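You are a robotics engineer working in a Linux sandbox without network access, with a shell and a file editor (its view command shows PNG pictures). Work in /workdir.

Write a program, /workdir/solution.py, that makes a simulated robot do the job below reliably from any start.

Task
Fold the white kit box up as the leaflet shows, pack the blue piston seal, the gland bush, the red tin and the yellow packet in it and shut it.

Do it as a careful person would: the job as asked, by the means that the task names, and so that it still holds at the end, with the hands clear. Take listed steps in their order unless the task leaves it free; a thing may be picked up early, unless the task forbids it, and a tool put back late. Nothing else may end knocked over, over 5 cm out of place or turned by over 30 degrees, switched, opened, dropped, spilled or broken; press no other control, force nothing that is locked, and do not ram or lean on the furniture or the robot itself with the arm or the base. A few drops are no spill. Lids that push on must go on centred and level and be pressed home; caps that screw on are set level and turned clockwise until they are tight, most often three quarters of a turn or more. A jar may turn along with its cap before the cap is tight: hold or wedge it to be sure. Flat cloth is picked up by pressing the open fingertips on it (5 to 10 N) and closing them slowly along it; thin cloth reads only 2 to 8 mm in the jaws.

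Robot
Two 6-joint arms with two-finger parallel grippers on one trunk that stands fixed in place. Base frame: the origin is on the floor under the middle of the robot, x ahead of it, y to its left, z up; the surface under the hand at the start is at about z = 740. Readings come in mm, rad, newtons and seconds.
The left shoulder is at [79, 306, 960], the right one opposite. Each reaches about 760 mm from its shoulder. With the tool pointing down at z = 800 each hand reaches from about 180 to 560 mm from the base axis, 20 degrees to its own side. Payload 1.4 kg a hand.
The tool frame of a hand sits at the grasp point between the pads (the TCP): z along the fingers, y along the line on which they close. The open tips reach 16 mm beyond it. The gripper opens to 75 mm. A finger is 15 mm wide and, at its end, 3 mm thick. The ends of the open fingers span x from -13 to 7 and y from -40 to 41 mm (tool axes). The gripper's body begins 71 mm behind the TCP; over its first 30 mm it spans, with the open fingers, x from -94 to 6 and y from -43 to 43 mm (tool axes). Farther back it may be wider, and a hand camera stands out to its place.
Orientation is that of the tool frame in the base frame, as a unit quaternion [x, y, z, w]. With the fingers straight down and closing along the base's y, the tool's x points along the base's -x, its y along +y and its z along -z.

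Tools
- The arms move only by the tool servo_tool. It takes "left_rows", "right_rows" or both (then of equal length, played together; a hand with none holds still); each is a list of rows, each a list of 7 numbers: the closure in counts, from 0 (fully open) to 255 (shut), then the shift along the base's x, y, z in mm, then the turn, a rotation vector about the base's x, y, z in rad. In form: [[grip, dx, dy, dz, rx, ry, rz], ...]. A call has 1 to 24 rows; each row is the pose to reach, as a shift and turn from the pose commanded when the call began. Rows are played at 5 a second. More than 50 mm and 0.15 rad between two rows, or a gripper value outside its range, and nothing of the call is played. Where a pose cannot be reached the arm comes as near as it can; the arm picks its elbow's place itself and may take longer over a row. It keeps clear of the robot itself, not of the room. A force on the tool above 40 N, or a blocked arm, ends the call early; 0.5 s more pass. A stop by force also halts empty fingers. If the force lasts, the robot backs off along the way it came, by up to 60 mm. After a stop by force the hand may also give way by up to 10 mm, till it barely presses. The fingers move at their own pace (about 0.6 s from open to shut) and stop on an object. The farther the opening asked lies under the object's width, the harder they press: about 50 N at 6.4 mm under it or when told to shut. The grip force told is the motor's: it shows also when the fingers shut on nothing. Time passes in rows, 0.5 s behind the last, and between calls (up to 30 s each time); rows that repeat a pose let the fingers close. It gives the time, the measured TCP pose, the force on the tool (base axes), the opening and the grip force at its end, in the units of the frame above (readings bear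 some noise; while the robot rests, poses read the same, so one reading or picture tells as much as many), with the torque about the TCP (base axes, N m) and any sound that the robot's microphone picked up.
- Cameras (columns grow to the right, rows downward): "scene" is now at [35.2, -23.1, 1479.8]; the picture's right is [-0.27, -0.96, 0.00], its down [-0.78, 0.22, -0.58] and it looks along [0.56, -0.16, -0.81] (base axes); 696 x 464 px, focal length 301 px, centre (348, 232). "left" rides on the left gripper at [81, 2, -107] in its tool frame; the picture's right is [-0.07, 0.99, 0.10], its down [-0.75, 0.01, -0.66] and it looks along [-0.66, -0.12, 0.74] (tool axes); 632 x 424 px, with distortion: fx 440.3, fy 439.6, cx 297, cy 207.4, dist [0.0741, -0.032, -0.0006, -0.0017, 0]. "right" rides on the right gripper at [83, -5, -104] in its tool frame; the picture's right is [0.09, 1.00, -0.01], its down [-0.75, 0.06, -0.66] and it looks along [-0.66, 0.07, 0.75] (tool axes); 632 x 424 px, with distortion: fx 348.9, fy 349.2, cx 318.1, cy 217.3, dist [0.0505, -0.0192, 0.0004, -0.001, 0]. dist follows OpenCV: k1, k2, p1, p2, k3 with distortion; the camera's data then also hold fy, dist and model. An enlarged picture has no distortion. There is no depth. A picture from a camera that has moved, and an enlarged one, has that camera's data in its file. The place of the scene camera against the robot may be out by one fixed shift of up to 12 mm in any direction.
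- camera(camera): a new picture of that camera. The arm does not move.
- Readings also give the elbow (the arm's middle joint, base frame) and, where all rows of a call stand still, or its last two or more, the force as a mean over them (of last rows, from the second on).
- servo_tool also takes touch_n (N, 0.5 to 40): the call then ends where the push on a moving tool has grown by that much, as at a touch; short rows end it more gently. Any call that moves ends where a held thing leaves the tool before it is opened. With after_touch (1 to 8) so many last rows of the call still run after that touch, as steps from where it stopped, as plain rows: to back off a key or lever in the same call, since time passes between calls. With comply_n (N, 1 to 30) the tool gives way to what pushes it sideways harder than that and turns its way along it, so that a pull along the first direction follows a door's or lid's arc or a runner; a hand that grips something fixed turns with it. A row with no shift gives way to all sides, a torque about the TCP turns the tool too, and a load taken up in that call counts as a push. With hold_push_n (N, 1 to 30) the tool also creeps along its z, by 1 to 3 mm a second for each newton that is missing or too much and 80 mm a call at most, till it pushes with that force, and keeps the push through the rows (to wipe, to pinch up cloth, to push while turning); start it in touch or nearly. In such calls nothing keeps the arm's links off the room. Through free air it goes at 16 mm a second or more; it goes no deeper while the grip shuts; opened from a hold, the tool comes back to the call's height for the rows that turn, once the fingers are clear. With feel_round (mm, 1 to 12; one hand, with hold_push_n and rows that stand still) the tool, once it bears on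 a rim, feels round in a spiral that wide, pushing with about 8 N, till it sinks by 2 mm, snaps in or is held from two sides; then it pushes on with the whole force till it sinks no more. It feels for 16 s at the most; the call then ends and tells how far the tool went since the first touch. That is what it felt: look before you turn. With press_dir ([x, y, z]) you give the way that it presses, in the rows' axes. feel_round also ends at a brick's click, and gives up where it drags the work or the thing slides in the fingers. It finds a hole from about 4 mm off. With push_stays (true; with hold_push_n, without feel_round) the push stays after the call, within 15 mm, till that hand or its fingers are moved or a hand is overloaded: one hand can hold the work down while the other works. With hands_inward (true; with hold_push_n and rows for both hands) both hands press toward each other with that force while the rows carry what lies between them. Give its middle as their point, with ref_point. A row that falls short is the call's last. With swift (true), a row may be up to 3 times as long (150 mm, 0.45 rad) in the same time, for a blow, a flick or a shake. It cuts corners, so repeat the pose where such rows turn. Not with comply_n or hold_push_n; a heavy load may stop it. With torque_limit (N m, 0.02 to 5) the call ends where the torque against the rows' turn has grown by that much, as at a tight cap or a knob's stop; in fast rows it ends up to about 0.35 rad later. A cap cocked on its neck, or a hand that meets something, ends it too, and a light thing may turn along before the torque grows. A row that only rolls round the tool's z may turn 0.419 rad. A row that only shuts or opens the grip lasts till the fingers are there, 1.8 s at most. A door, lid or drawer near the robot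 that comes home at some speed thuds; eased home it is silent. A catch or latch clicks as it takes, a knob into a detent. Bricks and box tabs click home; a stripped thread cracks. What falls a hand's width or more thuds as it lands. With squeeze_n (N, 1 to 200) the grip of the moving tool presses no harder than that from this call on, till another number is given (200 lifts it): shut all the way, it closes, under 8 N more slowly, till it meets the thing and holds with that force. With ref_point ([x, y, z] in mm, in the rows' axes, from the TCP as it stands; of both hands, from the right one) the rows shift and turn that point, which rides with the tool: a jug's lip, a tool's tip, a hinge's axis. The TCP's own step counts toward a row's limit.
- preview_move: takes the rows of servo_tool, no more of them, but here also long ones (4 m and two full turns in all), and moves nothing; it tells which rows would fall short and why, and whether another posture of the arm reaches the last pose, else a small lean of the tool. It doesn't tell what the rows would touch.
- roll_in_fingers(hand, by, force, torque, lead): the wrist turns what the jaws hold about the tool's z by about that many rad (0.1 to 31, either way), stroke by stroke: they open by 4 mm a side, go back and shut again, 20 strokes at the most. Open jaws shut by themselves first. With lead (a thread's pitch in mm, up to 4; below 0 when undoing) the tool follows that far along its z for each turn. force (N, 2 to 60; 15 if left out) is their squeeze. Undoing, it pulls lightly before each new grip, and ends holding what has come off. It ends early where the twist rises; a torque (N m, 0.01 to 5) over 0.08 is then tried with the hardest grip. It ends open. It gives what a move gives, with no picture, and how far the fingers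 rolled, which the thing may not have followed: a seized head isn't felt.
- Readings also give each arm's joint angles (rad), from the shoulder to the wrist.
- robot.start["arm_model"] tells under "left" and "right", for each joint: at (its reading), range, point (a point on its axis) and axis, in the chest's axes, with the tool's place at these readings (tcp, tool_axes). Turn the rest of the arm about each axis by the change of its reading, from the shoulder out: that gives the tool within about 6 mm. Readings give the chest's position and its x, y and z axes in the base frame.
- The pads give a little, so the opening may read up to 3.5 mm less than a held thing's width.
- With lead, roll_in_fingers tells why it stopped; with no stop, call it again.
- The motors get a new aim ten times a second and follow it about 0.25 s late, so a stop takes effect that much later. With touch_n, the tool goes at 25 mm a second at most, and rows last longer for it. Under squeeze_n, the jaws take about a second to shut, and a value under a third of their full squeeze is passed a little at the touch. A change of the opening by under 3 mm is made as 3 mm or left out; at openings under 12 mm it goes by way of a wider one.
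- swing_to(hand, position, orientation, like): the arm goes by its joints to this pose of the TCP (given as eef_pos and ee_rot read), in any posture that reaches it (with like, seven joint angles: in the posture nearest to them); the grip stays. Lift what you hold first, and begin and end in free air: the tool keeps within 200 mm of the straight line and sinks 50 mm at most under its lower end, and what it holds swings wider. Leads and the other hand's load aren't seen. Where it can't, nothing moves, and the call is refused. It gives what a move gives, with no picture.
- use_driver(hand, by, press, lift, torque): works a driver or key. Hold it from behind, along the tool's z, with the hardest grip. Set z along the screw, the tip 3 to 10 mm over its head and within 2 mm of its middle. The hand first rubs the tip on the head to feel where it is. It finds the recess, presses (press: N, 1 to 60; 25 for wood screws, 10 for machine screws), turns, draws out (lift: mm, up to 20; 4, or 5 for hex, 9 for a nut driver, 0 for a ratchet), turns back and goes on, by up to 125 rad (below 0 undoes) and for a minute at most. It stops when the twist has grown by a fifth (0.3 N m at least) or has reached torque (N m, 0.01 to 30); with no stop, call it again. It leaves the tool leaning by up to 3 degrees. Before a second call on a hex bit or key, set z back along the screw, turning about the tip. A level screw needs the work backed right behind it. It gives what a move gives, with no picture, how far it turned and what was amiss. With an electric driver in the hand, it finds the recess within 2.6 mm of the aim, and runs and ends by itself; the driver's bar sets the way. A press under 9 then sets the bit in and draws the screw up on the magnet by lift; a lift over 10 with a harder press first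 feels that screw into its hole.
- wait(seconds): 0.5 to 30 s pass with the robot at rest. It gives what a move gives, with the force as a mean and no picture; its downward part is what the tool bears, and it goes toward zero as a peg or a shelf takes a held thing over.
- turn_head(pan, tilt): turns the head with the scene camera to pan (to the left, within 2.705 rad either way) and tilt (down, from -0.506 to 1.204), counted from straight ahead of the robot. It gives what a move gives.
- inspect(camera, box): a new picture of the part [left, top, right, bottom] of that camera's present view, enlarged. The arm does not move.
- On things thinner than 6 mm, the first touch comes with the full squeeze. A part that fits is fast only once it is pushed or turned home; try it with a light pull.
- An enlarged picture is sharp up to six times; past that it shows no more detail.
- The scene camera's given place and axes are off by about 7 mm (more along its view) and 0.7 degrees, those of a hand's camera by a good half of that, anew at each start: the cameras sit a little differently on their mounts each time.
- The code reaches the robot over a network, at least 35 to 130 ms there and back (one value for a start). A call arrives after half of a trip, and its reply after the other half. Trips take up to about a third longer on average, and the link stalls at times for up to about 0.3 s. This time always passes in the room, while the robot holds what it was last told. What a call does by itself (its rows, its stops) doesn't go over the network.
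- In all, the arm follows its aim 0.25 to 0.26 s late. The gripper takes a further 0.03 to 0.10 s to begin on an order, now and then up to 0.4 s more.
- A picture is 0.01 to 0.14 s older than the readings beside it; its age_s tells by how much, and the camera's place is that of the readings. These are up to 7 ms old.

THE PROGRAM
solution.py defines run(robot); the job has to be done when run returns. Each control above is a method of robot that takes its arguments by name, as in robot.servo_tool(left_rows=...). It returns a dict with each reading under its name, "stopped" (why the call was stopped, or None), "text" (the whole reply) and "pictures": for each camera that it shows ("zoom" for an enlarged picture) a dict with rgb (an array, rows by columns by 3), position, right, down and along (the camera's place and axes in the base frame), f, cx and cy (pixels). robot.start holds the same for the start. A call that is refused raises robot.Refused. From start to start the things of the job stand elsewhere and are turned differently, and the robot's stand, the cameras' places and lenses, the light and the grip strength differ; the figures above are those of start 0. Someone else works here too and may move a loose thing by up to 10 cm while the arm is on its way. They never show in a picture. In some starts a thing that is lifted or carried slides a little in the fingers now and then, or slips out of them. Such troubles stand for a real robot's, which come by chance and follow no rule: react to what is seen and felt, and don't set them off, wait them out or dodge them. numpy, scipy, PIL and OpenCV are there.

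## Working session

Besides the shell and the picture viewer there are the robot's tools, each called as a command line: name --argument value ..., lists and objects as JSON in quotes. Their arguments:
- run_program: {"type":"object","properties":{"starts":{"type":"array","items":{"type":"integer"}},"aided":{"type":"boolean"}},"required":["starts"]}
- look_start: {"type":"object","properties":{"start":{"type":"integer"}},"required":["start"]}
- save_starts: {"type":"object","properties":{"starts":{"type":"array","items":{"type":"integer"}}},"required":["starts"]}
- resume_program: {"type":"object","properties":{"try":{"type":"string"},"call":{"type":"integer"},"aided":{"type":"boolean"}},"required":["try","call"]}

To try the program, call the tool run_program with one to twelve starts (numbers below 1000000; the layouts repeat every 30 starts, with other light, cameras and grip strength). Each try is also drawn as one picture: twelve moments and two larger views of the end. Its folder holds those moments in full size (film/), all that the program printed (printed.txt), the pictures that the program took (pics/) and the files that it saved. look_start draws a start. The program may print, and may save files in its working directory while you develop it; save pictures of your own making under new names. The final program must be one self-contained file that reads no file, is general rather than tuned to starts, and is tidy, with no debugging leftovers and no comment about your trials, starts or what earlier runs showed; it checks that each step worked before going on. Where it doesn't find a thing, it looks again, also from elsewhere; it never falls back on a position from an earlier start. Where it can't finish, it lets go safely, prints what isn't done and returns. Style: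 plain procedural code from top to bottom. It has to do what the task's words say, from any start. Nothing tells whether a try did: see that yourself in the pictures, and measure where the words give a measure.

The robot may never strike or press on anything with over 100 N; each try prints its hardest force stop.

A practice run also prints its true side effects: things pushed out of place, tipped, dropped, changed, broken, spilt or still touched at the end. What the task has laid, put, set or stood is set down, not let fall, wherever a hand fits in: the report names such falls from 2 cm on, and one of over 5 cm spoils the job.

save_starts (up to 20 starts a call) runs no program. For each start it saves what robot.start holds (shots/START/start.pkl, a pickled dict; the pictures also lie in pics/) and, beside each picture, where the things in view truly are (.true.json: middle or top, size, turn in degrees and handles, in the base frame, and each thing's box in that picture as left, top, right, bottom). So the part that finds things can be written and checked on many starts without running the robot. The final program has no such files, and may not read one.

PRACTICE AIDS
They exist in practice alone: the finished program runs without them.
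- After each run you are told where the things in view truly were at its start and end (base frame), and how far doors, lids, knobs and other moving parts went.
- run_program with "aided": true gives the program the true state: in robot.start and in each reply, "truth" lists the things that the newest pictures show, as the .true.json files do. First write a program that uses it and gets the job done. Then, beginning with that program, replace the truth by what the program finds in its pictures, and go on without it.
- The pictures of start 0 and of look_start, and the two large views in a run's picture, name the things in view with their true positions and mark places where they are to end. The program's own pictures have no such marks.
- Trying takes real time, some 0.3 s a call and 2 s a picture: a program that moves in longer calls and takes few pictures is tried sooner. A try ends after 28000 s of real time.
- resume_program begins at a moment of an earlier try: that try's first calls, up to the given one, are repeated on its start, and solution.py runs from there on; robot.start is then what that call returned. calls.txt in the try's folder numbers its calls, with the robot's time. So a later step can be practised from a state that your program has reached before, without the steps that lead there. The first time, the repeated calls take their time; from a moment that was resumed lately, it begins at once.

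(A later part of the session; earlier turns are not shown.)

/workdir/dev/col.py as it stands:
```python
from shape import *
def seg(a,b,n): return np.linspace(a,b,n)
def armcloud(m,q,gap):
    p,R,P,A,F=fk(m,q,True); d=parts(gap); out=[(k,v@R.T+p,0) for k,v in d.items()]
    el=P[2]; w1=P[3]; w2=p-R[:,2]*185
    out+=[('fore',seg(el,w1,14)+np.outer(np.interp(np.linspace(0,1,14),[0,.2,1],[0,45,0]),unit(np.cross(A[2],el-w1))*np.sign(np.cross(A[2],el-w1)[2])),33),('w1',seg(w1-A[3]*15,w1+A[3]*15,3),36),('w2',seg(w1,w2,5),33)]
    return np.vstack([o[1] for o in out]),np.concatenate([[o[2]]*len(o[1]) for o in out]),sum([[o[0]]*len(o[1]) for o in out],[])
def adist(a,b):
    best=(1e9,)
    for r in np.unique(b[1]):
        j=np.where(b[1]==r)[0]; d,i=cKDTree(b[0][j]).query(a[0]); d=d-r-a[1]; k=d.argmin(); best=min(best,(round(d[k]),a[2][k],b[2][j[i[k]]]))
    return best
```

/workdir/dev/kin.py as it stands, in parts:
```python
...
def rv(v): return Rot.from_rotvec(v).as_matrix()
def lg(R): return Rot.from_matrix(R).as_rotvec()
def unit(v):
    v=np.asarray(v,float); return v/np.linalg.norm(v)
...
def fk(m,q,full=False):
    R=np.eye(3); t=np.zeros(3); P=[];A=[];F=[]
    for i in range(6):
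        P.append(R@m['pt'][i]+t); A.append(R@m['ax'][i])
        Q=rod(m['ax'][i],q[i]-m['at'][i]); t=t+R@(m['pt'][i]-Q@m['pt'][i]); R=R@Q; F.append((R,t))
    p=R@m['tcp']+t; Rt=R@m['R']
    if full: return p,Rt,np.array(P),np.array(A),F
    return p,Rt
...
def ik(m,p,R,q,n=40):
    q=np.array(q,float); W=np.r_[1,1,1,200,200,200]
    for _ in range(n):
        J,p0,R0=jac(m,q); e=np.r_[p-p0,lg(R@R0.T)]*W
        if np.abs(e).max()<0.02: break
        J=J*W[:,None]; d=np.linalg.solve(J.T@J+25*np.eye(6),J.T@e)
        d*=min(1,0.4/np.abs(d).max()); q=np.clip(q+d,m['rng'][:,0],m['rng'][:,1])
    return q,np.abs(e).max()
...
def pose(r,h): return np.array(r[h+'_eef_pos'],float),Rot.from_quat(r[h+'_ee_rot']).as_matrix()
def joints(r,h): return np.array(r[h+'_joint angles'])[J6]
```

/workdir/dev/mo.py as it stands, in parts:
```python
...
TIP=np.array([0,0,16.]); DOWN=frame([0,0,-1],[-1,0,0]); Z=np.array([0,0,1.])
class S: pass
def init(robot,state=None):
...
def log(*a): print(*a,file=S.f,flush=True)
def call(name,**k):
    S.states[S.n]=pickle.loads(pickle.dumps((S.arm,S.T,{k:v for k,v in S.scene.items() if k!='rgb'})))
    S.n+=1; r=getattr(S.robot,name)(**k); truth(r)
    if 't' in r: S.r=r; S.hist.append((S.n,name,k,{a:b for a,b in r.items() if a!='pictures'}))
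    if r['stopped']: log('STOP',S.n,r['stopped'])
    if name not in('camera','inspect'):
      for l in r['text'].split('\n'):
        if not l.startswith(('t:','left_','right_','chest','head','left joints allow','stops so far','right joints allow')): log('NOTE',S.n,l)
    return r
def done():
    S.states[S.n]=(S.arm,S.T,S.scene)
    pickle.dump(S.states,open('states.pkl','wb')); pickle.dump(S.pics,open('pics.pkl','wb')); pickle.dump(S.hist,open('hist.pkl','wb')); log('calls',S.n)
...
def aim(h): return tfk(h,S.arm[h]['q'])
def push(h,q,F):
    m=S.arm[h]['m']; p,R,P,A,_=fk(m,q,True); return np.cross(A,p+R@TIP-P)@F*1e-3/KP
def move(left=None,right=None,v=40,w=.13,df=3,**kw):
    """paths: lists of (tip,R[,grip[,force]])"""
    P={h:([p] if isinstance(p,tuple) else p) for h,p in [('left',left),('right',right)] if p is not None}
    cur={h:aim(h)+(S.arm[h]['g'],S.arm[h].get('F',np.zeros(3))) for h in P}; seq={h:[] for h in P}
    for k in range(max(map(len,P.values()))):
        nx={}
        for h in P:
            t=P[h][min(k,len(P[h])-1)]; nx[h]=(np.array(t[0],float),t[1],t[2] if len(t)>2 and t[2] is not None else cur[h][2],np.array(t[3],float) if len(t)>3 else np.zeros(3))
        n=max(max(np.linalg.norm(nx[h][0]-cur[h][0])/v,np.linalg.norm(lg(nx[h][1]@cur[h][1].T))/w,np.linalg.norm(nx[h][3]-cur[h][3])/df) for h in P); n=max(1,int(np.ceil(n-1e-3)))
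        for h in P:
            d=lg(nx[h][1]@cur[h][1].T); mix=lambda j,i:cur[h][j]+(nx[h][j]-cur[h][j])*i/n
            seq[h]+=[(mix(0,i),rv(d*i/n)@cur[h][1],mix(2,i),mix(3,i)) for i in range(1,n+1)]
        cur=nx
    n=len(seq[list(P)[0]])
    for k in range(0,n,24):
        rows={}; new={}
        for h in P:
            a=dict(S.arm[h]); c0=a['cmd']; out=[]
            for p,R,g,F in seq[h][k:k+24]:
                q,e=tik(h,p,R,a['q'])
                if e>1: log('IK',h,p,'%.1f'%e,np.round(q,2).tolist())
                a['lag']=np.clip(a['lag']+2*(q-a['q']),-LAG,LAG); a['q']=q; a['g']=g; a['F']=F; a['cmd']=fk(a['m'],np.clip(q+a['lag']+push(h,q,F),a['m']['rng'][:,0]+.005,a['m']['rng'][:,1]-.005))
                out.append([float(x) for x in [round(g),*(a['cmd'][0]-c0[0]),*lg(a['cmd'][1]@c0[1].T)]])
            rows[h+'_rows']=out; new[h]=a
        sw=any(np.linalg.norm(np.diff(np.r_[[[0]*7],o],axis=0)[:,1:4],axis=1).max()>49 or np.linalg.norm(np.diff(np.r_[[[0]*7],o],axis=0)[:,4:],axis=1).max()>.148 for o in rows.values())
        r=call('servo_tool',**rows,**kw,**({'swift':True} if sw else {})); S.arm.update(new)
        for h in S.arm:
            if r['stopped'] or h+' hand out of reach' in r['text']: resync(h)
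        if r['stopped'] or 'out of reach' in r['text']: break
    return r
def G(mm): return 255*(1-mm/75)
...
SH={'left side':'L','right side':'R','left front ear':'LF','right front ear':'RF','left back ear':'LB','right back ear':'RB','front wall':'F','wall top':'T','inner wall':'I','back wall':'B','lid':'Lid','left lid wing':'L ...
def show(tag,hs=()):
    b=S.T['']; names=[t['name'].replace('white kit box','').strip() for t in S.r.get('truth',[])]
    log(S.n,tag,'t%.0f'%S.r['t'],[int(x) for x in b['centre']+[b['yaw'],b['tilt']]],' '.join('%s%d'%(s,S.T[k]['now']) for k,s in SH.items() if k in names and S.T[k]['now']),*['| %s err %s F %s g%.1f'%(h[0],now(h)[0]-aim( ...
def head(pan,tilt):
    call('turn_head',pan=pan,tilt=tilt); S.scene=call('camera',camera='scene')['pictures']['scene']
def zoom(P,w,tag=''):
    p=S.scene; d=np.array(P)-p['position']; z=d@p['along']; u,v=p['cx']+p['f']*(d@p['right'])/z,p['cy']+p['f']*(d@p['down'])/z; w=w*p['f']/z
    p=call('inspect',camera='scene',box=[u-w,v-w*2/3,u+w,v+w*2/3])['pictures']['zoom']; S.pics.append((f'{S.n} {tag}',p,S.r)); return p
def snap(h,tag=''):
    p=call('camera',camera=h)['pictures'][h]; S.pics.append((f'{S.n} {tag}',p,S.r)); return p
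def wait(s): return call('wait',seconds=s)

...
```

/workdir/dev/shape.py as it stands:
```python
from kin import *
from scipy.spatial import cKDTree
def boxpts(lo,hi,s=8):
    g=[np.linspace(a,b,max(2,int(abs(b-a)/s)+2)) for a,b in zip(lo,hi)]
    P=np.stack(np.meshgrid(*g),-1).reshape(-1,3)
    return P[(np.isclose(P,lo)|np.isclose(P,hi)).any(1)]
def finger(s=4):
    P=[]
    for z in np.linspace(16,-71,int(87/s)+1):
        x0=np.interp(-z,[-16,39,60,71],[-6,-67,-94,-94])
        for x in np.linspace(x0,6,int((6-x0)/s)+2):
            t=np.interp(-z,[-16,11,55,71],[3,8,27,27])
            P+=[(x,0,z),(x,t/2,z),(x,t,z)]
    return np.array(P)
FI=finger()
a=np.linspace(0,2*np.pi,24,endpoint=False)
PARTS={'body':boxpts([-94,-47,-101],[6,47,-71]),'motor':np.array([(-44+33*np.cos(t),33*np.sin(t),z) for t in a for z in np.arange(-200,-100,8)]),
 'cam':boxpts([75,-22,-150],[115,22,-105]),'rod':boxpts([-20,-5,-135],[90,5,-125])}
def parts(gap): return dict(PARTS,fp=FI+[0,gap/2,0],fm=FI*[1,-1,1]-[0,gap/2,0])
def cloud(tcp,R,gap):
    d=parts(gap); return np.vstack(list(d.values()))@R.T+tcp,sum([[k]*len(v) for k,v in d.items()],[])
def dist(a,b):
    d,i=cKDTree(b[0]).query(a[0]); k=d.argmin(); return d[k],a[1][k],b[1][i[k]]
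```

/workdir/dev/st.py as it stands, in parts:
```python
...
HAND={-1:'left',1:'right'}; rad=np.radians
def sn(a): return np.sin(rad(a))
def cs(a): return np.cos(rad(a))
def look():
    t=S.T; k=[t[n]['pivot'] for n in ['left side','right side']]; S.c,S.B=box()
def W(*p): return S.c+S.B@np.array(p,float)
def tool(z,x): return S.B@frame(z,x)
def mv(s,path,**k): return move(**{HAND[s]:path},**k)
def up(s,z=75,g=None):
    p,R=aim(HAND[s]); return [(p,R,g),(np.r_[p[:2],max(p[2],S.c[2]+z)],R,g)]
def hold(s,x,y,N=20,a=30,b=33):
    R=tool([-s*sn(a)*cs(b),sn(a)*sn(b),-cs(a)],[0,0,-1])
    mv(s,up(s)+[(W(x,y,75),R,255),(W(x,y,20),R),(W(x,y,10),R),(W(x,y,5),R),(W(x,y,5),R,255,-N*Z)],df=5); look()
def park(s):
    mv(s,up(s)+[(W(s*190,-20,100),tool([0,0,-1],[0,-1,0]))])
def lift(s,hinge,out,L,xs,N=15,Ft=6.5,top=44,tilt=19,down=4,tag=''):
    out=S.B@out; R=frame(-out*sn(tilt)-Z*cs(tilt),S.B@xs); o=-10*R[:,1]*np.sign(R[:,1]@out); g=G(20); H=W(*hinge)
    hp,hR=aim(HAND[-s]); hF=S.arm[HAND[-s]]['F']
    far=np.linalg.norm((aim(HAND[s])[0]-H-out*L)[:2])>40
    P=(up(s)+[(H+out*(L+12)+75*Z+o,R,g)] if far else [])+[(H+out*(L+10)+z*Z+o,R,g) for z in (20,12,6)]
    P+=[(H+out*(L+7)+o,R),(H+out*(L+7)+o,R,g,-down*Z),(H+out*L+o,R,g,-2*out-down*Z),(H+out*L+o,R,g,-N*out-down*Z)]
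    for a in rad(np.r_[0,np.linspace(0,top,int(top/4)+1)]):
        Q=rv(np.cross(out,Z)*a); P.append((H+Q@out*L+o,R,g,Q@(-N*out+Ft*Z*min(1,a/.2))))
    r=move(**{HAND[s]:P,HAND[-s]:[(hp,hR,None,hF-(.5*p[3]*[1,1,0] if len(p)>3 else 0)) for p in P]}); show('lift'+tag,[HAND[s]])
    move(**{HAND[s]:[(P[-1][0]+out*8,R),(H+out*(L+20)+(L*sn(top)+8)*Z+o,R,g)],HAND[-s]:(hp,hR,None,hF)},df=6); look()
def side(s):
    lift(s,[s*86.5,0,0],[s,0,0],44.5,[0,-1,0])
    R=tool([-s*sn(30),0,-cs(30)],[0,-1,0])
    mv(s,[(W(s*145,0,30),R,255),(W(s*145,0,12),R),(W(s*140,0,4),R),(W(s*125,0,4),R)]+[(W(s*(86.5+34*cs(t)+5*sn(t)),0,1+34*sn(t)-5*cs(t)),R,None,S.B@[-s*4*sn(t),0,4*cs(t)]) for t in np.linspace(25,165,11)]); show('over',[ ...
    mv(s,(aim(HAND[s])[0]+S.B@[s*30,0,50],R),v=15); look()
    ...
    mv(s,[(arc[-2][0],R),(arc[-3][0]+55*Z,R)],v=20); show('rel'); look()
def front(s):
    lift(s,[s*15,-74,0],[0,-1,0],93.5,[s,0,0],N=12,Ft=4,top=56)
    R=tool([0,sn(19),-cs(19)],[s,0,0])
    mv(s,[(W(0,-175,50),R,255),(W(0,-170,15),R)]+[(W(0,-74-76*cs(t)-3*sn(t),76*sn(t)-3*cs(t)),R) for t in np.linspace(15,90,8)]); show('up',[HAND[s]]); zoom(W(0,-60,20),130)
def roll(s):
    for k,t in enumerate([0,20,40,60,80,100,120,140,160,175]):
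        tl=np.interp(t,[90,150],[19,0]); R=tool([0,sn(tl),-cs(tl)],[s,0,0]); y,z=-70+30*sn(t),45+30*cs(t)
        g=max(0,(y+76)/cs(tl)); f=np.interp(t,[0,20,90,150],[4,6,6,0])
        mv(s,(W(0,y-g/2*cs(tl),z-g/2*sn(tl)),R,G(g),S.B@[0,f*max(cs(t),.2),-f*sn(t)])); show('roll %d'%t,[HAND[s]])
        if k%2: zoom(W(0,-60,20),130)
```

```bash
cd /workdir; cat > solution.py <<'E'
import sys,re; sys.path.insert(0,'/workdir/dev')
from mo import *
def run(robot):
    init(robot); rng=np.random.default_rng(1); D=[]
    m={h:S.arm[h]['m'] for h in S.arm}
    def swing(h,p,R): call('swing_to',hand=h,position=list(map(float,p)),orientation=list(Rot.from_matrix(R).as_quat()))
    p0=np.array([400,300,900.]); swing('left',p0,DOWN); swing('right',[330,-400,900],DOWN)
    def probe(a,b,R,g,tag):
        q,e=ik(m['left'],a,R,m['left']['at'])
        if e>1: return
        w=list(lg(R@DOWN.T)); P=np.linspace(a,b,24); t=robot.preview_move(left_rows=[[g,*(p-p0),*w] for p in P])['text']
        k=re.search(r'row (\d+): the arm would meet ([^;]*); short by ([\d.]+) mm',t)
        if k and int(k.group(1))>1 and re.search(r'row (\d+):',t).group(1)==k.group(1): D.append((tag,k.group(2),P[int(k.group(1))-1]+unit(a-b)*float(k.group(3)),R,g,t))
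    for k in range(130):
        y=rng.uniform(-50,480); z=rng.uniform(745,850)
        R=rv([0,0,np.arctan2(y-306,220)])@rv([0,-rng.uniform(-.2,.7),0])@rv([rng.uniform(-.5,.5),0,0])@rv([0,0,rng.uniform(-1.6,1.6)])@DOWN
        probe(np.array([400,y,z]),np.array([100,y,z]),R,0,None)
    for k in range(6):
        pr=np.array([420,-30,800.]); Rr=rv([rng.uniform(0,.7),0,0])@rv([0,-rng.uniform(0,.4),0])@rv([0,0,rng.uniform(0,1.5)*(k%3>0)])@DOWN
        gl=255*(k%2)
        swing('right',pr,Rr); r=robot.servo_tool(right_rows=[[255,0,0,0,0,0,0]],left_rows=[[gl,0,0,0,0,0,0]])
        for j in range(22):
            R=rv([-rng.uniform(0,.6),0,0])@rv([0,-rng.uniform(0,.5),0])@rv([0,0,-rng.uniform(0,2.2)])@DOWN
            b=pr+rng.uniform(-1,1,3)*[100,0,30]
            probe(b+[0,280,0],b,R,gl,(pr,Rr,255,joints(r,'right')))
    pickle.dump((D,m),open('D.pkl','wb'))
E
```

```text
(no output)
```

run_program --starts '[16]'

```text
start 16: the program ran to its end; ended at 37 s after 274 calls; force stops 0; side effects: none; picture: runs/019_start16/film.png
truly, at the start (base frame, mm): white kit box middle [361.0, 7.0, 735.0], turned -92.0 degrees; blue piston seal middle [283.0, 229.0, 742.0], turned 62.0 degrees; white kit box inside top [363.0, 7.0, 737.0], turned -92.0 degrees; gland bush middle [517.0, 226.0, 742.0], turned -103.0 degrees; red tin middle [344.0, -291.0, 743.0], turned -123.0 degrees; yellow packet middle [295.0, -184.0, 743.0], turned -99.0 degrees; white kit box left front ear middle [266.0, 120.0, 735.0], turned to -0.0 degrees (shut 90.0, open 0.0); white kit box right side middle [357.0, -102.0, 735.0], turned to 0.0 degrees (shut 90.0, open 0.0); white kit box left side middle [365.0, 116.0, 735.0], turned to 0.0 degrees (shut 90.0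, open 0.0); white kit box right front ear middle [257.0, -98.0, 735.0], turned to -0.0 degrees (shut 90.0, open 0.0); white kit box front wall middle [264.0, 11.0, 735.0], turned to -0.0 degrees (shut 90.0, open 0.0); white kit box wall top middle [238.0, 12.0, 735.0], turned to -0.0 degrees (shut 90.0, open 0.0); white kit box right back ear middle [453.0, -106.0, 735.0], turned to 0.0 degrees (shut 90.0, open 0.0); white kit box inner wall middle [213.0, 13.0, 735.0], turned to 0.0 degrees (shut 90.0, open 0.0); white kit box left back ear middle [461.0, 112.0, 735.0], turned to 0.0 degrees (shut 90.0, open 0.0); white kit box back wall middle [458.0, 3.0, 735.0], turned to -0.0 degrees (shut 90.0, open 0.0)
truly, at the end (base frame, mm): white kit box middle [361.0, 7.0, 735.0], turned -92.0 degrees; blue piston seal middle [283.0, 229.0, 742.0], turned 62.0 degrees; white kit box inside top [363.0, 7.0, 737.0], turned -92.0 degrees; gland bush middle [517.0, 226.0, 742.0], turned -103.0 degrees; red tin middle [344.0, -291.0, 743.0], turned -123.0 degrees; yellow packet middle [295.0, -184.0, 743.0], turned -99.0 degrees; white kit box back wall middle [458.0, 3.0, 735.0], turned to -0.0 degrees (shut 90.0, open 0.0); white kit box right back ear middle [453.0, -106.0, 735.0], turned to 0.0 degrees (shut 90.0, open 0.0); white kit box right side middle [357.0, -102.0, 735.0], turned to 0.0 degrees (shut 90.0, open 0.0); white kit box lid middle [549.0, -1.0, 735.0], turned to 0.0 degrees (shut 90.0, open 0.0); white kit box right lid wing middle [548.0, -100.0, 735.0], turned to 0.0 degrees (shut 90.0, open 0.0); white kit box left back ear middle [461.0, 112.0, 735.0], turned to 0.0 degrees (shut 90.0, open 0.0); white kit box front wall middle [264.0, 11.0, 735.0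], turned to -0.0 degrees (shut 90.0, open 0.0); white kit box left side middle [365.0, 116.0, 735.0], turned to 0.0 degrees (shut 90.0, open 0.0); white kit box right front ear middle [257.0, -98.0, 735.0], turned to -0.0 degrees (shut 90.0, open 0.0); white kit box wall top middle [238.0, 12.0, 735.0], turned to -0.0 degrees (shut 90.0, open 0.0)
truly, parts that move: white kit box left front ear turns from 90 (shut) to 0 (open) degrees: -0 at the start, -0 to -0 on the way, -0 at the end; white kit box right side turns from 90 (shut) to 0 (open) degrees: 0 at the start, 0 to 0 on the way, 0 at the end; white kit box left side turns from 90 (shut) to 0 (open) degrees: 0 at the start, 0 to 0 on the way, 0 at the end; white kit box right front ear turns from 90 (shut) to 0 (open) degrees: -0 at the start, -0 to -0 on the way, -0 at the end; white kit box front wall turns from 90 (shut) to 0 (open) degrees: -0 at the start, -0 to -0 on the way, -0 at the end; white kit box wall top turns from 90 (shut) to 0 (open) degrees: -0 at the start, -0 to -0 on the way, -0 at the end; white kit box right back ear turns from 90 (shut) to 0 (open) degrees: 0 at the start, 0 to 0 on the way, 0 at the end; white kit box inner wall turns from 90 (shut) to 0 (open) degrees: 0 at the start, 0 to 0 on the way, 0 at the end
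```

```bash
cd /workdir; cat > /tmp/c.py <<'E'
import sys,pickle,re; sys.path.insert(0,'/workdir/dev')
from col import *
import collections
np.set_printoptions(precision=0,suppress=True,linewidth=200)
D,m=pickle.load(open('/workdir/runs/019_start16/D.pkl','rb'))
l=m['left']; r=m['right']; O=collections.defaultdict(list)
for tag,what,p,R,g,t in D:
    a=armcloud(l,ik(l,p,R,l['at'])[0],75*(1-g/255))
    if tag:
        b=armcloud(r,tag[3],0); d=adist(a,b); O[(g,)+tuple(sorted(x[:1] if x[0]=='f' and len(x)==2 else x for x in d[1:]))].append(d[0])
    else: print(what[-8:],p,'cam',p+R@[95,0,-125],'minx',a[0][(a[0][:,0]-a[1]+1e3*(a[0][:,2]>960)).argmin()],a[2][(a[0][:,0]-a[1]+1e3*(a[0][:,2]>960)).argmin()]) if len(O['n'])<45 else 0; O['n'].append(1)
O['n']=[len(O['n'])]
for k in O: print(k,sorted(O[k]))
E
python3 /tmp/c.py
```

```text
t's body [214. 221. 845.] cam [148. 241. 986.] minx [136. 233. 959.] cam
t's body [243. 174. 832.] cam [266. 264. 959.] minx [132. 123. 887.] fm
t's body [197. 349. 802.] cam [106. 350. 929.] minx [ 78. 331. 949.] cam
t's body [227. 190. 759.] cam [199. 317. 847.] minx [164. 201. 830.] fm
t's body [248. 348. 774.] cam [251. 204. 838.] minx [160. 387. 867.] fp
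t's body [234. 334. 802.] cam [227. 285. 951.] minx [161. 442. 833.] fp
t's body [308. 224. 757.] cam [170. 204. 830.] minx [140. 222. 846.] cam
t's body [227. 436. 749.] cam [135. 496. 861.] minx [100. 495. 878.] cam
t's body [228. 290. 835.] cam [137. 244. 954.] minx [106. 242. 955.] cam
t's body [220. 220. 799.] cam [105. 230. 905.] minx [ 71. 246. 914.] cam
t's body [211. 312. 828.] cam [162. 349. 972.] minx [132. 359. 955.] cam
t's body [245.  -7. 835.] cam [131.  89. 884.] minx [ 93.  95. 885.] cam
t's body [307.  95. 746.] cam [173.  72. 825.] minx [139.  88. 836.] cam
t's body [298.  99. 768.] cam [180.  34. 849.] minx [142.  36. 858.] cam
t's body [275.  30. 796.] cam [170. 134. 848.] minx [134. 139. 863.] cam
t's body [318. -37. 816.] cam [170. -39. 870.] minx [136. -21. 870.] cam
t's body [284. 300. 771.] cam [174. 259. 875.] minx [136. 261. 884.] cam
t's body [209. -17. 832.] cam [224.  82. 953.] minx [153. -10. 894.] fm
t's body [253. 316. 764.] cam [168. 429. 831.] minx [134. 438. 849.] cam
t's body [293. 173. 756.] cam [170. 192. 853.] minx [143. 216. 865.] cam
t's body [292. 297. 790.] cam [182. 206. 857.] minx [144. 199. 861.] cam
t's body [241. 131. 802.] cam [194. 171. 947.] minx [159. 109. 847.] fm
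t's body [290.  86. 753.] cam [172.  81. 856.] minx [144.  59. 873.] cam
t's body [234.  18. 785.] cam [159. 105. 891.] minx [125. 112. 908.] cam
t's body [232. 261. 833.] cam [104. 320. 902.] minx [ 69. 312. 916.] cam
t's body [216. 145. 757.] cam [201. 254. 869.] minx [162. 139. 821.] fm
t's body [321. 116. 806.] cam [170. 104. 848.] minx [135. 122. 848.] cam
t's body [314. 352. 808.] cam [173. 299. 851.] minx [137. 308. 863.] cam
t's body [204.  -9. 796.] cam [186.  93. 914.] minx [152.  93. 904.] cam
t's body [273. 366. 776.] cam [158. 420. 869.] minx [120. 418. 877.] cam
t's body [196. 461. 787.] cam [137. 469. 932.] minx [105. 468. 915.] cam
t's body [235. 339. 765.] cam [178. 282. 899.] minx [146. 276. 921.] cam
t's body [198. 157. 847.] cam [ 72. 205. 927.] minx [ 37. 196. 939.] cam
t's body [221. 114. 787.] cam [118. 132. 904.] minx [ 84. 147. 914.] cam
t's body [303. 352. 783.] cam [169. 375. 862.] minx [137. 358. 876.] cam
t's body [261. 217. 747.] cam [162. 253. 864.] minx [125. 252. 876.] cam
t's body [221. 347. 791.] cam [214. 384. 944.] minx [162. 318. 844.] fm
t's body [192. 111. 850.] cam [ 74. 119. 953.] minx [ 44. 103. 960.] cam
t's body [227. 377. 811.] cam [187. 426. 955.] minx [159. 436. 959.] cam
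t's body [227. 187. 784.] cam [213. 325. 858.] minx [162. 214. 849.] fm
t's body [294. 248. 786.] cam [181. 175. 867.] minx [143. 172. 874.] cam
t's body [207. 338. 808.] cam [129. 357. 943.] minx [100. 347. 958.] cam
t's body [212. -10. 846.] cam [107.  67. 933.] minx [ 70.  69. 944.] cam
t's body [256. 274. 749.] cam [163. 245. 871.] minx [141. 268. 855.] cam
t's body [216.  34. 845.] cam [262. 112. 973.] minx [119. -25. 908.] fm
n [128]
(0, 'f', 'f') [0, 0, 0, 0, 0, 0, 0, 0, 0, 0, 0, 1, 1, 1, 1, 1, 1, 1, 1, 1]
(0, 'body', 'f') [0, 0, 0, 1, 1, 1, 1, 1, 1, 1, 1, 1, 1, 1, 1, 1, 1, 2, 2, 6, 7]
(0, 'body', 'body') [1, 1, 1, 3, 3, 3, 4]
(255, 'body', 'body') [0, 1, 1, 1, 1, 1, 1, 1, 1, 1, 1, 2, 2, 2, 6, 9, 12]
(255, 'body', 'f') [0, 0, 0, 0, 1, 1, 1, 1, 1, 1, 1, 1, 1, 1, 2, 7]
(255, 'f', 'f') [0, 0, 0, 0, 0, 0, 0, 0, 0, 1, 1, 1, 1, 1, 1, 1, 1, 1]
(0, 'f', 'motor') [0]
(255, 'body', 'motor') [1, 1]
(0, 'body', 'rod') [1]
```

```bash
cd /workdir; cat > /tmp/c.py <<'E'
import sys,pickle,re; sys.path.insert(0,'/workdir/dev')
from col import *
import collections
np.set_printoptions(precision=0,suppress=True,linewidth=200)
D,m=pickle.load(open('/workdir/runs/019_start16/D.pkl','rb'))
l=m['left']; r=m['right']; O=collections.defaultdict(list)
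def sub(a,ks):
    j=np.isin(a[2],ks); return a[0][j],a[1][j],list(np.array(a[2])[j])
L=['w1','w2','fore']
def dd(a,b): return min(adist(sub(a,L),b),adist(sub(b,L),a))
for tag,what,p,R,g,t in D:
    if tag:
        a=armcloud(l,ik(l,p,R,l['at'])[0],75*(1-g/255)); b=armcloud(r,tag[3],0); d=dd(a,b); O[str(d[1])+' '+str(d[2])].append(d[0]); last=t
for k in O: print(k,sorted(O[k]))
print(last[:500])
H=pickle.load(open('/workdir/runs/018_start16/hist.pkl','rb')); St=pickle.load(open('/workdir/runs/018_start16/states.pkl','rb'))
for n,name,k,rr in H:
    if n in (10,36,39,21,45,49):
        A={h:armcloud(m[h],joints(rr,h),rr[h+'_finger_gap']) for h in m}; hold='left' if n==21 else 'right'
        c=St[n-1][0][hold]['cmd']; qc=ik(m[hold],*c,joints(rr,hold))[0]; B=dict(A); B[hold]=armcloud(m[hold],qc,0)
        print(n,*dd(*A.values()),'| cmd',*dd(*B.values()),*adist(*B.values()),c[0]-pose(rr,hold)[0],np.degrees(qc-joints(rr,hold)))
E
python3 /tmp/c.py
```

```text
w2 body [3, 4, 10, 16, 19, 20, 21, 21, 23, 24, 25, 29, 31, 31, 31, 31, 31, 33, 35, 37, 37, 40, 43, 45, 48, 48, 49, 50, 50, 50, 51, 52, 52, 52, 53, 53, 53, 54, 54, 55, 57, 59, 60, 61, 61, 62, 62, 63, 63, 64, 64, 65, 66, 68, 68, 68, 77]
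w1 w1 [51, 55, 57, 57, 58, 58, 60, 60, 61, 61, 61, 61, 62, 62, 62, 64, 64, 65, 66, 66, 67, 67, 67, 67, 68, 68, 68, 71, 71, 72, 74, 76]
w2 fm [35, 37, 41, 49, 49, 53, 75]
w1 motor [54, 58, 61, 64, 70]
w2 motor [60]
w2 fp [30]
left hand would fall short: row 22, 23, 24 (row 22: the arm would meet the other arm; short by 9.0 mm and 0.0 rad; no clear posture reaches the last pose from here; it does with the tool turned by [0.244, -0.07, 0.07] rad about the base axes)
10 106 w2 body | cmd 145 w1 body 117 fm body [-102.  -94.  -73.] [-0.  8.  5. 14.  3. -0.]
21 63 w1 motor | cmd 62 w1 motor 33 body body [-56.  44. -52.] [-0.  6.  3.  6.  2. -0.]
36 68 w2 body | cmd 115 w1 w2 74 body body [-53. -42. -53.] [2. 6. 1. 8. 6. 2.]
39 72 w2 body | cmd 79 w1 body 22 body body [-53. -42. -53.] [2. 6. 1. 8. 6. 2.]
45 107 w2 body | cmd 58 w2 body 44 fp body [-111.  -81.  -73.] [ 2.  9.  5. 13.  8.  2.]
49 59 w2 body | cmd 15 w1 body 15 body w1 [-94. -77. -74.] [ 2.  9.  5. 11.  9.  2.]
```

View /workdir/runs/018_start16/film.png

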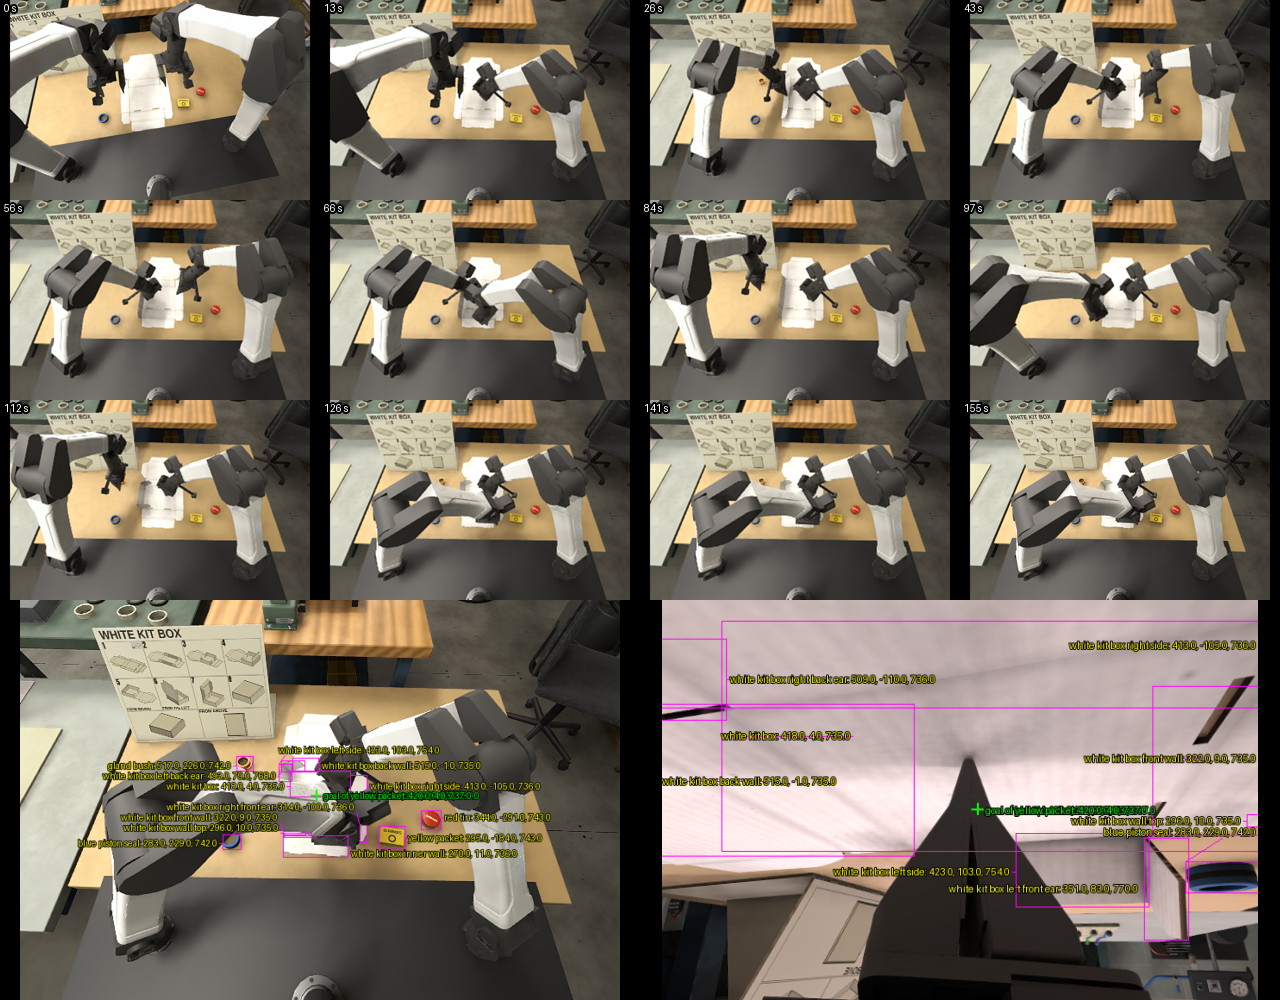

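```bash
cd /workdir; cat > /tmp/c.py <<'E'
import sys,pickle,re; sys.path.insert(0,'/workdir/dev')
from col import *
from scipy.optimize import least_squares
np.set_printoptions(precision=0,suppress=True,linewidth=200)
D,m=pickle.load(open('/workdir/runs/019_start16/D.pkl','rb'))
D2,_=pickle.load(open('/workdir/runs/015_start16/D.pkl','rb'))
l=m['left']; r=m['right']
def frames(mm,q):
    p,R,P,A,F=fk(mm,q,True); w1=F[3][0]@(mm['tcp']+mm['R']@[-44,0,-240])+F[3][1]; w2=p+R@[-44,0,-166]
    z=unit(w2-w1); x=np.cross(A[3],z); return w1,np.c_[x,A[3],z],w2,R
X=[(frames(l,ik(l,d[2],d[3],l['at'])[0]),frames(r,ik(r,d[0][0],d[0][1],r['at'])[0])) for d in D+D2 if d[0] and isinstance(d[0][0],np.ndarray)]
print(frames(l,l['at'])[1].round(1).tolist())
A=[[np.array([x[h][k] for x in X]) for k in range(4)] for h in (0,1)]
def res(x,A=A):
    S=[]
    for a in A:
        c=[a[0]+a[1]@x[0:3],a[0]+a[1]@x[4:7],a[2]+a[3]@[0,0,x[8]]]; S.append(np.stack(c,1))
    rr=x[[3,7,9]]; d=np.linalg.norm(S[0][:,:,None]-S[1][:,None],axis=3)-rr[:,None]-rr
    return d.min((1,2))
rng=np.random.default_rng(0); out=[]
for k in range(30):
    x0=np.r_[0,0,0,40,rng.normal(0,40),0,74,40,30,35]+rng.normal(0,8,10); s=least_squares(lambda x:np.r_[res(x),(x-x0)*.02],x0,loss='soft_l1'); out.append((s.cost,s.x))
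out.sort(key=lambda o:o[0])
for c,x in out[:3]: print(round(c),x,np.percentile(res(x),[0,5,50,95,100]))
x=out[0][1]
H=pickle.load(open('/workdir/runs/018_start16/hist.pkl','rb')); St=pickle.load(open('/workdir/runs/018_start16/states.pkl','rb'))
for n,name,k,rr in H:
    if n in (10,36,39,21,45,49):
        Q={h:joints(rr,h) for h in m}; hold='left' if n==21 else 'right'; f=lambda:res(x,[[v[None] for v in frames(m[h],Q[h])] for h in m]); a=f()
        Q[hold]=ik(m[hold],*St[n-1][0][hold]['cmd'],joints(rr,hold))[0]; print(n,a,f())
E
python3 /tmp/c.py
```

```text
[[-0.9, 0.5, 0.0], [0.5, 0.9, -0.0], [-0.0, 0.0, -1.0]]
924 [ -4.   1.  15.  53. -60.   0.  77.  38.  57.  44.] [-13.  -7.   0.  10.  59.]
924 [ -4.   1.  15.  53. -59.   0.  77.  38.  57.  44.] [-13.  -7.  -0.  10.  59.]
924 [ -5.   1.  14.  53. -60.   0.  77.  38.  56.  44.] [-13.  -7.   0.  10.  60.]
10 [82.] [115.]
21 [3.] [-3.]
36 [49.] [67.]
39 [11.] [20.]
45 [83.] [50.]
49 [38.] [31.]
```

```bash
cd /workdir; cat > dev/col.py <<'E'
from shape import *
import shape
PA={k:v[::3] for k,v in PARTS.items()}; F0=FI[::4]
def armcloud(m,q,gap):
    p,R,P,A,F=fk(m,q,True); d=dict(PA,fp=F0+[0,gap/2,0],fm=F0*[1,-1,1]-[0,gap/2,0]); out=[(k,v@R.T+p,0) for k,v in d.items()]
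    w1=F[3][0]@(m['tcp']+m['R']@[-44,0,-240])+F[3][1]; w2=p+R@[-44,0,-166]; z=unit(w2-w1); x=np.cross(A[3],z)
    out+=[('fore',np.linspace(P[2],w1,8),38),('w1',[w1+15*z],53),('w5',[w1-60*x+77*z],38),('w6',[w2+57*R[:,2]],44)]
    return np.vstack([o[1] for o in out]),np.concatenate([[o[2]]*len(o[1]) for o in out]),np.array(sum([[o[0]]*len(o[1]) for o in out],[]))
def adist(a,b):
    best=(1e9,)
    for r in np.unique(b[1]):
        j=np.where(b[1]==r)[0]; d,i=cKDTree(b[0][j]).query(a[0]); d=d-r-a[1]; k=d.argmin(); best=min(best,(round(d[k]),str(a[2][k]),str(b[2][j[i[k]]])))
    return best
def sub(a,ks):
    j=np.isin(a[2],ks); return a[0][j],a[1][j],a[2][j]
def body(a):
    P=a[0]; d=np.hypot(np.maximum(P[:,0]-145,0),np.maximum(P[:,2]-870,0))
    d=np.minimum(d,np.hypot(np.maximum(np.hypot(P[:,0]-79,abs(P[:,1])-306)-70,0),np.maximum(P[:,2]-990,0)))-a[1]; d[a[2]=='fore']=999
    return round(d.min()),str(a[2][d.argmin()])
E
python3 - <<'E'
s=open('/workdir/dev/mo.py').read()
s=s.replace("log('NOTE',S.n,l)\n    return r","log('NOTE',S.n,l[:200])\n    if 'out of reach' in r['text']: raise Abort\n    return r")
s=s.replace("class S: pass","class S: dry=False\nclass Abort(Exception): pass")
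s=s.replace("rows[h+'_rows']=out; new[h]=a","rows[h+'_rows']=out; new[h]=a")
s=s.replace("                out.append([float","                tr.setdefault(h,[]).append((q,q+push(h,q,F),g))\n                out.append([float").replace("rows={}; new={}","rows={}; new={}; tr={}")
s=s.replace("        sw=any(","        if S.dry: check(tr)\n        sw=any(")
s+='''
def check(tr):
    from col import armcloud,adist,sub,body
    n=max(map(len,tr.values())); W=[]
    for h,a in S.arm.items(): tr.setdefault(h,[(a['q'],a['q']+push(h,a['q'],a.get('F',np.zeros(3))),a['g'])]*n)
    for i in sorted(set(range(0,n,2))|{n-1}):
        C=[[armcloud(S.arm[h]['m'],tr[h][i][k],75*(1-tr[h][i][2]/255)) for h in S.arm] for k in (0,1)]; ks=['w1','w5','w6','cam','fore']
        W.append((adist(*C[0])+(i,),adist(sub(C[1][0],ks),sub(C[1][1],ks))+(i,),min(body(c) for c in C[1])+(i,),min((round(np.degrees(np.minimum(tr[h][i][1]-S.arm[h]['m']['rng'][:,0],S.arm[h]['m']['rng'][:,1]-tr[h][i][1]))[j]),h,j,i) for h in S.arm for j in range(6))))
    out=[(t,min(w[k] for w in W)) for k,(t,lim) in enumerate([('real',22),('cmd',18),('body',15),('joint',4)]) if min(w[k] for w in W)[0]<lim]
    if out: log('  CLOSE',S.n+1,*out)
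class Fake:
    def __init__(s,start): s.start=start
    def __getattr__(s,k): return lambda **a:dict(s.start,stopped=None,text='',truth=[])
def main(robot,go,state=None):
    import time
    init(robot,state); t=time.time()
    try: go()
    except Abort: pass
    finally: log('real %.0f'%(time.time()-t)); done()
'''
s=s.replace("def zoom(P,w,tag=''):\n","def zoom(P,w,tag=''):\n    if S.dry: return\n").replace("def show(tag,hs=()):\n","def show(tag,hs=()):\n    if S.dry: return log(S.n,tag)\n").replace("def snap(h,tag=''):\n","def snap(h,tag=''):\n    if S.dry: return\n")
open('/workdir/dev/mo.py','w').write(s)
s=open('/workdir/dev/st.py').read()
s=s.replace("top=44,tilt=19,down=4","top=40,tilt=15,down=7")
a=s.index('def hold'); b=s.index('def park')
s=s[:a]+'''def hold(s,x,y,N=20,a=36,b=12):
    R=tool([-s*sn(a),sn(b),-cs(a)],[s*.15,-1,0])
    mv(s,up(s)+[(W(x,y,75),R,255),(W(x,y,20),R),(W(x,y,10),R),(W(x,y,4),R),(W(x,y,4),R,255,-N*Z)],df=5); look()
'''+s[b:]
s=s.replace("    move(**{HAND[s]:[(P[-1][0]+out*8,R)","    ok=S.dry or np.linalg.norm(S.r[HAND[s]+'_wrist_force'])>4\n    move(**{HAND[s]:[(P[-1][0]+out*8,R)").replace(",df=6); look()\n",",df=6); look(); return ok\n")
a=s.index('def side'); b=s.index('def front')
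s=s[:a]+'''def side(s,top=165,F=4):
    for k in range(4):
        if lift(s,[s*86.5,0,0],[s,0,0],44.5,[0,-1,0]): break
    else: raise Abort
    R=tool([-s*sn(30),0,-cs(30)],[0,-1,0])
    mv(s,[(W(s*145,0,30),R,255),(W(s*145,0,12),R),(W(s*140,0,4),R),(W(s*125,0,4),R)]+[(W(s*(86.5+34*cs(t)+5*sn(t)),0,1+34*sn(t)-5*cs(t)),R,None,np.interp(t,[125,top],[4,F])*S.B@[-s*sn(t),0,cs(t)]) for t in np.linspace(25,top,13)]); show('over',[HAND[s]])
    mv(s,(aim(HAND[s])[0]+S.B@[s*30,0,50],R),v=15); look(); show('rel')
def ear(s,e,pic=False):
    R=tool([0,sn(22),-cs(22)],[0,-1,0]) if e>0 else tool([0,0,-1],[0,-1,0]); z=21 if e>0 else 25
    arc=[(W(s*(127.5-r*sn(a)),e*(71+r*cs(a)),z),R,0) for a,r in zip([-35,-10,15,40,65,90,110],[50,47,45,43,42,42,42])]
    mv(s,up(s)+[(arc[0][0]+55*Z,R,0)])
    mv(s,arc+[(W(s*(92-g/2),e*48,z),R,G(g)) for g in [45,25,15,10,10,10]],v=20); show('pinch',[HAND[s]])
    mv(s,[(W(s*80,e*48,z),R,G(45))]*2+[(W(s*80,e*48,75),R)],v=15); show('rel'); look()
'''+s[b:]
s=s.replace("    lift(s,[s*15,-74,0],[0,-1,0],93.5,[s,0,0],N=12,Ft=4,top=56)","    for k in range(4):\n        if lift(s,[s*15,-74,0],[0,-1,0],93.5,[s,0,0],N=11,Ft=4,top=44): break\n    else: raise Abort")
s=s.replace("W(0,-175,50)","W(s*25,-175,50)").replace("W(0,-170,15)","W(s*25,-170,12)").replace("W(0,-74-76","W(s*25,-74-76").replace("W(0,y-g","W(s*25,y-g").replace("zoom(W(0,-60,20),130)","snap(HAND[s])")
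s=s.replace("R=tool([0,sn(19),-cs(19)],[s,0,0])","R=tool([-s*.4,sn(19),-cs(19)],[s,0,0])").replace("R=tool([0,sn(tl),-cs(tl)],[s,0,0])","R=tool([-s*.4,sn(tl),-cs(tl)],[s,0,0])")
open('/workdir/dev/st.py','w').write(s)
E
cat > dev/dry.py <<'E'
import sys,os,pickle,json; sys.path[:0]=['/workdir/dev','/workdir']
import mo,solution
os.makedirs('/tmp/dry',exist_ok=True); os.chdir('/tmp/dry'); mo.S.dry=True
s=pickle.load(open('/workdir/shots/16/start.pkl','rb'))
solution.run(mo.Fake(s)); print(open('log.txt').read().replace('\n',' ; ').replace(';   CLOSE','\nCLOSE').replace("'",''))
E
cat > solution.py <<'E'
import sys; sys.path.insert(0,'/workdir/dev')
from st import *
def run(robot): main(robot,go,('017_start16',6))
def go():
    look(); hold(1,15,0,28); show('hold',['right']); side(-1,170,13); park(1); hold(-1,-15,0,28); side(1,170,13)
    hold(-1,-35,0,16); ear(1,-1); ear(1,1); park(-1); hold(1,35,0,16); ear(-1,1); ear(-1,-1); park(-1)
    zoom(W(0,-30,0),160)
    hold(1,20,20,28); show('held')
    front(-1); roll(-1)
E
python3 dev/dry.py
```

```text
NOTE 7  ; NOTE 8  ; 8 hold ; NOTE 9  ; NOTE 10  ; 10 lift ; NOTE 11  ; NOTE 12  ; 12 over ; NOTE 13  ; 13 rel ; NOTE 14  ; NOTE 15  ; NOTE 16  ; NOTE 17  ; 17 lift ; NOTE 18  ; NOTE 19  ; 19 over ; NOTE 20  ; 20 rel ; NOTE 21  ; NOTE 22  ; NOTE 23  ; 23 pinch ; NOTE 24  ; 24 rel ; NOTE 25  ; NOTE 26  ; 26 pinch ; NOTE 27  ; 27 rel ; NOTE 28  ; NOTE 29  ; NOTE 30  ; NOTE 31  ; 31 pinch ; NOTE 32  ; 32 rel ; NOTE 33  ; NOTE 34  ; 34 pinch ; NOTE 35  ; 35 rel ; NOTE 36  ; NOTE 37  ; 37 held 
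CLOSE 38 (real, (10, body, cam, 23)) ; NOTE 38  
CLOSE 39 (real, (8, body, cam, 8)) ; NOTE 39  ; 39 lift ; NOTE 40  ; NOTE 41  ; 41 up ; NOTE 42  ; 42 roll 0 ; NOTE 43  ; 43 roll 20 ; NOTE 44  ; 44 roll 40 ; NOTE 45  ; 45 roll 60 ; NOTE 46  ; 46 roll 80 ; NOTE 47  ; 47 roll 100 
CLOSE 48 (real, (20, fp, body, 0)) ; NOTE 48  ; 48 roll 120 
CLOSE 49 (real, (15, fp, body, 0)) ; NOTE 49  ; 49 roll 140 
CLOSE 50 (real, (16, body, body, 0)) ; NOTE 50  ; 50 roll 160 
CLOSE 51 (real, (17, body, body, 0)) ; NOTE 51  ; 51 roll 175 ; real 1 ; calls 51 ; 
```

```bash
cd /workdir; sed -i "s/if not l.startswith(('t:'/if l and not l.startswith(('t:'/" dev/mo.py; sed -i 's/\[s\*.15,-1,0\]/[s*.5,-1,0]/' dev/st.py; sed -i 's/hold(1,20,20,28)/hold(1,25,30,28)/' solution.py; python3 dev/dry.py | grep -o 'CLOSE[^;]*'
```

```text
CLOSE 48 (real, (19, fp, body, 0)) 
CLOSE 49 (real, (20, fp, body, 0)) 
```

resume_program --try "017_start16" --call 6 --aided true

```text
start 16: the program ran to its end; ended at 140 s after 43 calls; force stops 0; side effects: sk box is still touched; picture: runs/020_start16/film.png
truly, at the start (base frame, mm): white kit box middle [361.0, 7.0, 735.0], turned -92.0 degrees; blue piston seal middle [283.0, 229.0, 742.0], turned 62.0 degrees; white kit box inside top [363.0, 7.0, 737.0], turned -92.0 degrees; gland bush middle [517.0, 226.0, 742.0], turned -103.0 degrees; red tin middle [344.0, -291.0, 743.0], turned -123.0 degrees; yellow packet middle [295.0, -184.0, 743.0], turned -99.0 degrees; white kit box left front ear middle [266.0, 120.0, 735.0], turned to -0.0 degrees (shut 90.0, open 0.0); white kit box right side middle [357.0, -102.0, 735.0], turned to 0.0 degrees (shut 90.0, open 0.0); white kit box left side middle [365.0, 116.0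, 735.0], turned to 0.0 degrees (shut 90.0, open 0.0); white kit box right front ear middle [257.0, -98.0, 735.0], turned to -0.0 degrees (shut 90.0, open 0.0); white kit box front wall middle [264.0, 11.0, 735.0], turned to -0.0 degrees (shut 90.0, open 0.0); white kit box wall top middle [238.0, 12.0, 735.0], turned to -0.0 degrees (shut 90.0, open 0.0); white kit box right back ear middle [453.0, -106.0, 735.0], turned to 0.0 degrees (shut 90.0, open 0.0); white kit box inner wall middle [213.0, 13.0, 735.0], turned to 0.0 degrees (shut 90.0, open 0.0); white kit box left back ear middle [461.0, 112.0, 735.0], turned to 0.0 degrees (shut 90.0, open 0.0); white kit box back wall middle [458.0, 3.0, 735.0], turned to -0.0 degrees (shut 90.0, open 0.0)
truly, at the end (base frame, mm): white kit box middle [417.0, 4.0, 735.0], turned -93.0 degrees; blue piston seal middle [283.0, 229.0, 742.0], turned 62.0 degrees; white kit box inside top [419.0, 4.0, 737.0], turned -93.0 degrees; gland bush middle [517.0, 226.0, 742.0], turned -103.0 degrees; red tin middle [344.0, -291.0, 743.0], turned -123.0 degrees; yellow packet middle [295.0, -184.0, 743.0], turned -99.0 degrees; white kit box right side middle [412.0, -94.0, 755.0], turned to 61.4 degrees (shut 90.0, open 0.0); white kit box right back ear middle [496.0, -78.0, 765.0], turned to 60.8 degrees (shut 90.0, open 0.0); white kit box inner wall middle [275.0, 11.0, 753.0], turned to -0.1 degrees (shut 90.0, open 0.0); white kit box back wall middle [514.0, -1.0, 735.0], turned to 0.0 degrees (shut 90.0, open 0.0); white kit box wall top middle [295.0, 10.0, 738.0], turned to 36.9 degrees (shut 90.0, open 0.0); white kit box left back ear middle [492.0, 70.0, 764.0], turned to 87.1 degrees (shut 90.0, open 0.0); white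 kit box front wall middle [320.0, 8.0, 735.0], turned to 0.8 degrees (shut 90.0, open 0.0); white kit box left front ear middle [348.0, 74.0, 766.0], turned to 86.7 degrees (shut 90.0, open 0.0); white kit box left side middle [422.0, 97.0, 757.0], turned to 71.3 degrees (shut 90.0, open 0.0); white kit box right front ear middle [313.0, -87.0, 756.0], turned to 3.5 degrees (shut 90.0, open 0.0)
truly, parts that move: white kit box left front ear turns from 90 (shut) to 0 (open) degrees: -0 at the start, -15.3 to 165.4 on the way, 86.7 at the end; white kit box right side turns from 90 (shut) to 0 (open) degrees: 0 at the start, 0 to 141.7 on the way, 61.4 at the end; white kit box left side turns from 90 (shut) to 0 (open) degrees: 0 at the start, 0 to 142.6 on the way, 71.3 at the end; white kit box right front ear turns from 90 (shut) to 0 (open) degrees: -0 at the start, -13.5 to 4.2 on the way, 3.5 at the end; white kit box front wall turns from 90 (shut) to 0 (open) degrees: -0 at the start, -0 to 3.4 on the way, 0.8 at the end; white kit box wall top turns from 90 (shut) to 0 (open) degrees: -0 at the start, -0.2 to 75.3 on the way, 36.9 at the end; white kit box right back ear turns from 90 (shut) to 0 (open) degrees: 0 at the start, -13.5 to 92.8 on the way, 60.8 at the end; white kit box inner wall turns from 90 (shut) to 0 (open) degrees: 0 at the start, -1.3 to 10.8 on the way, -0.1 at the end
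```

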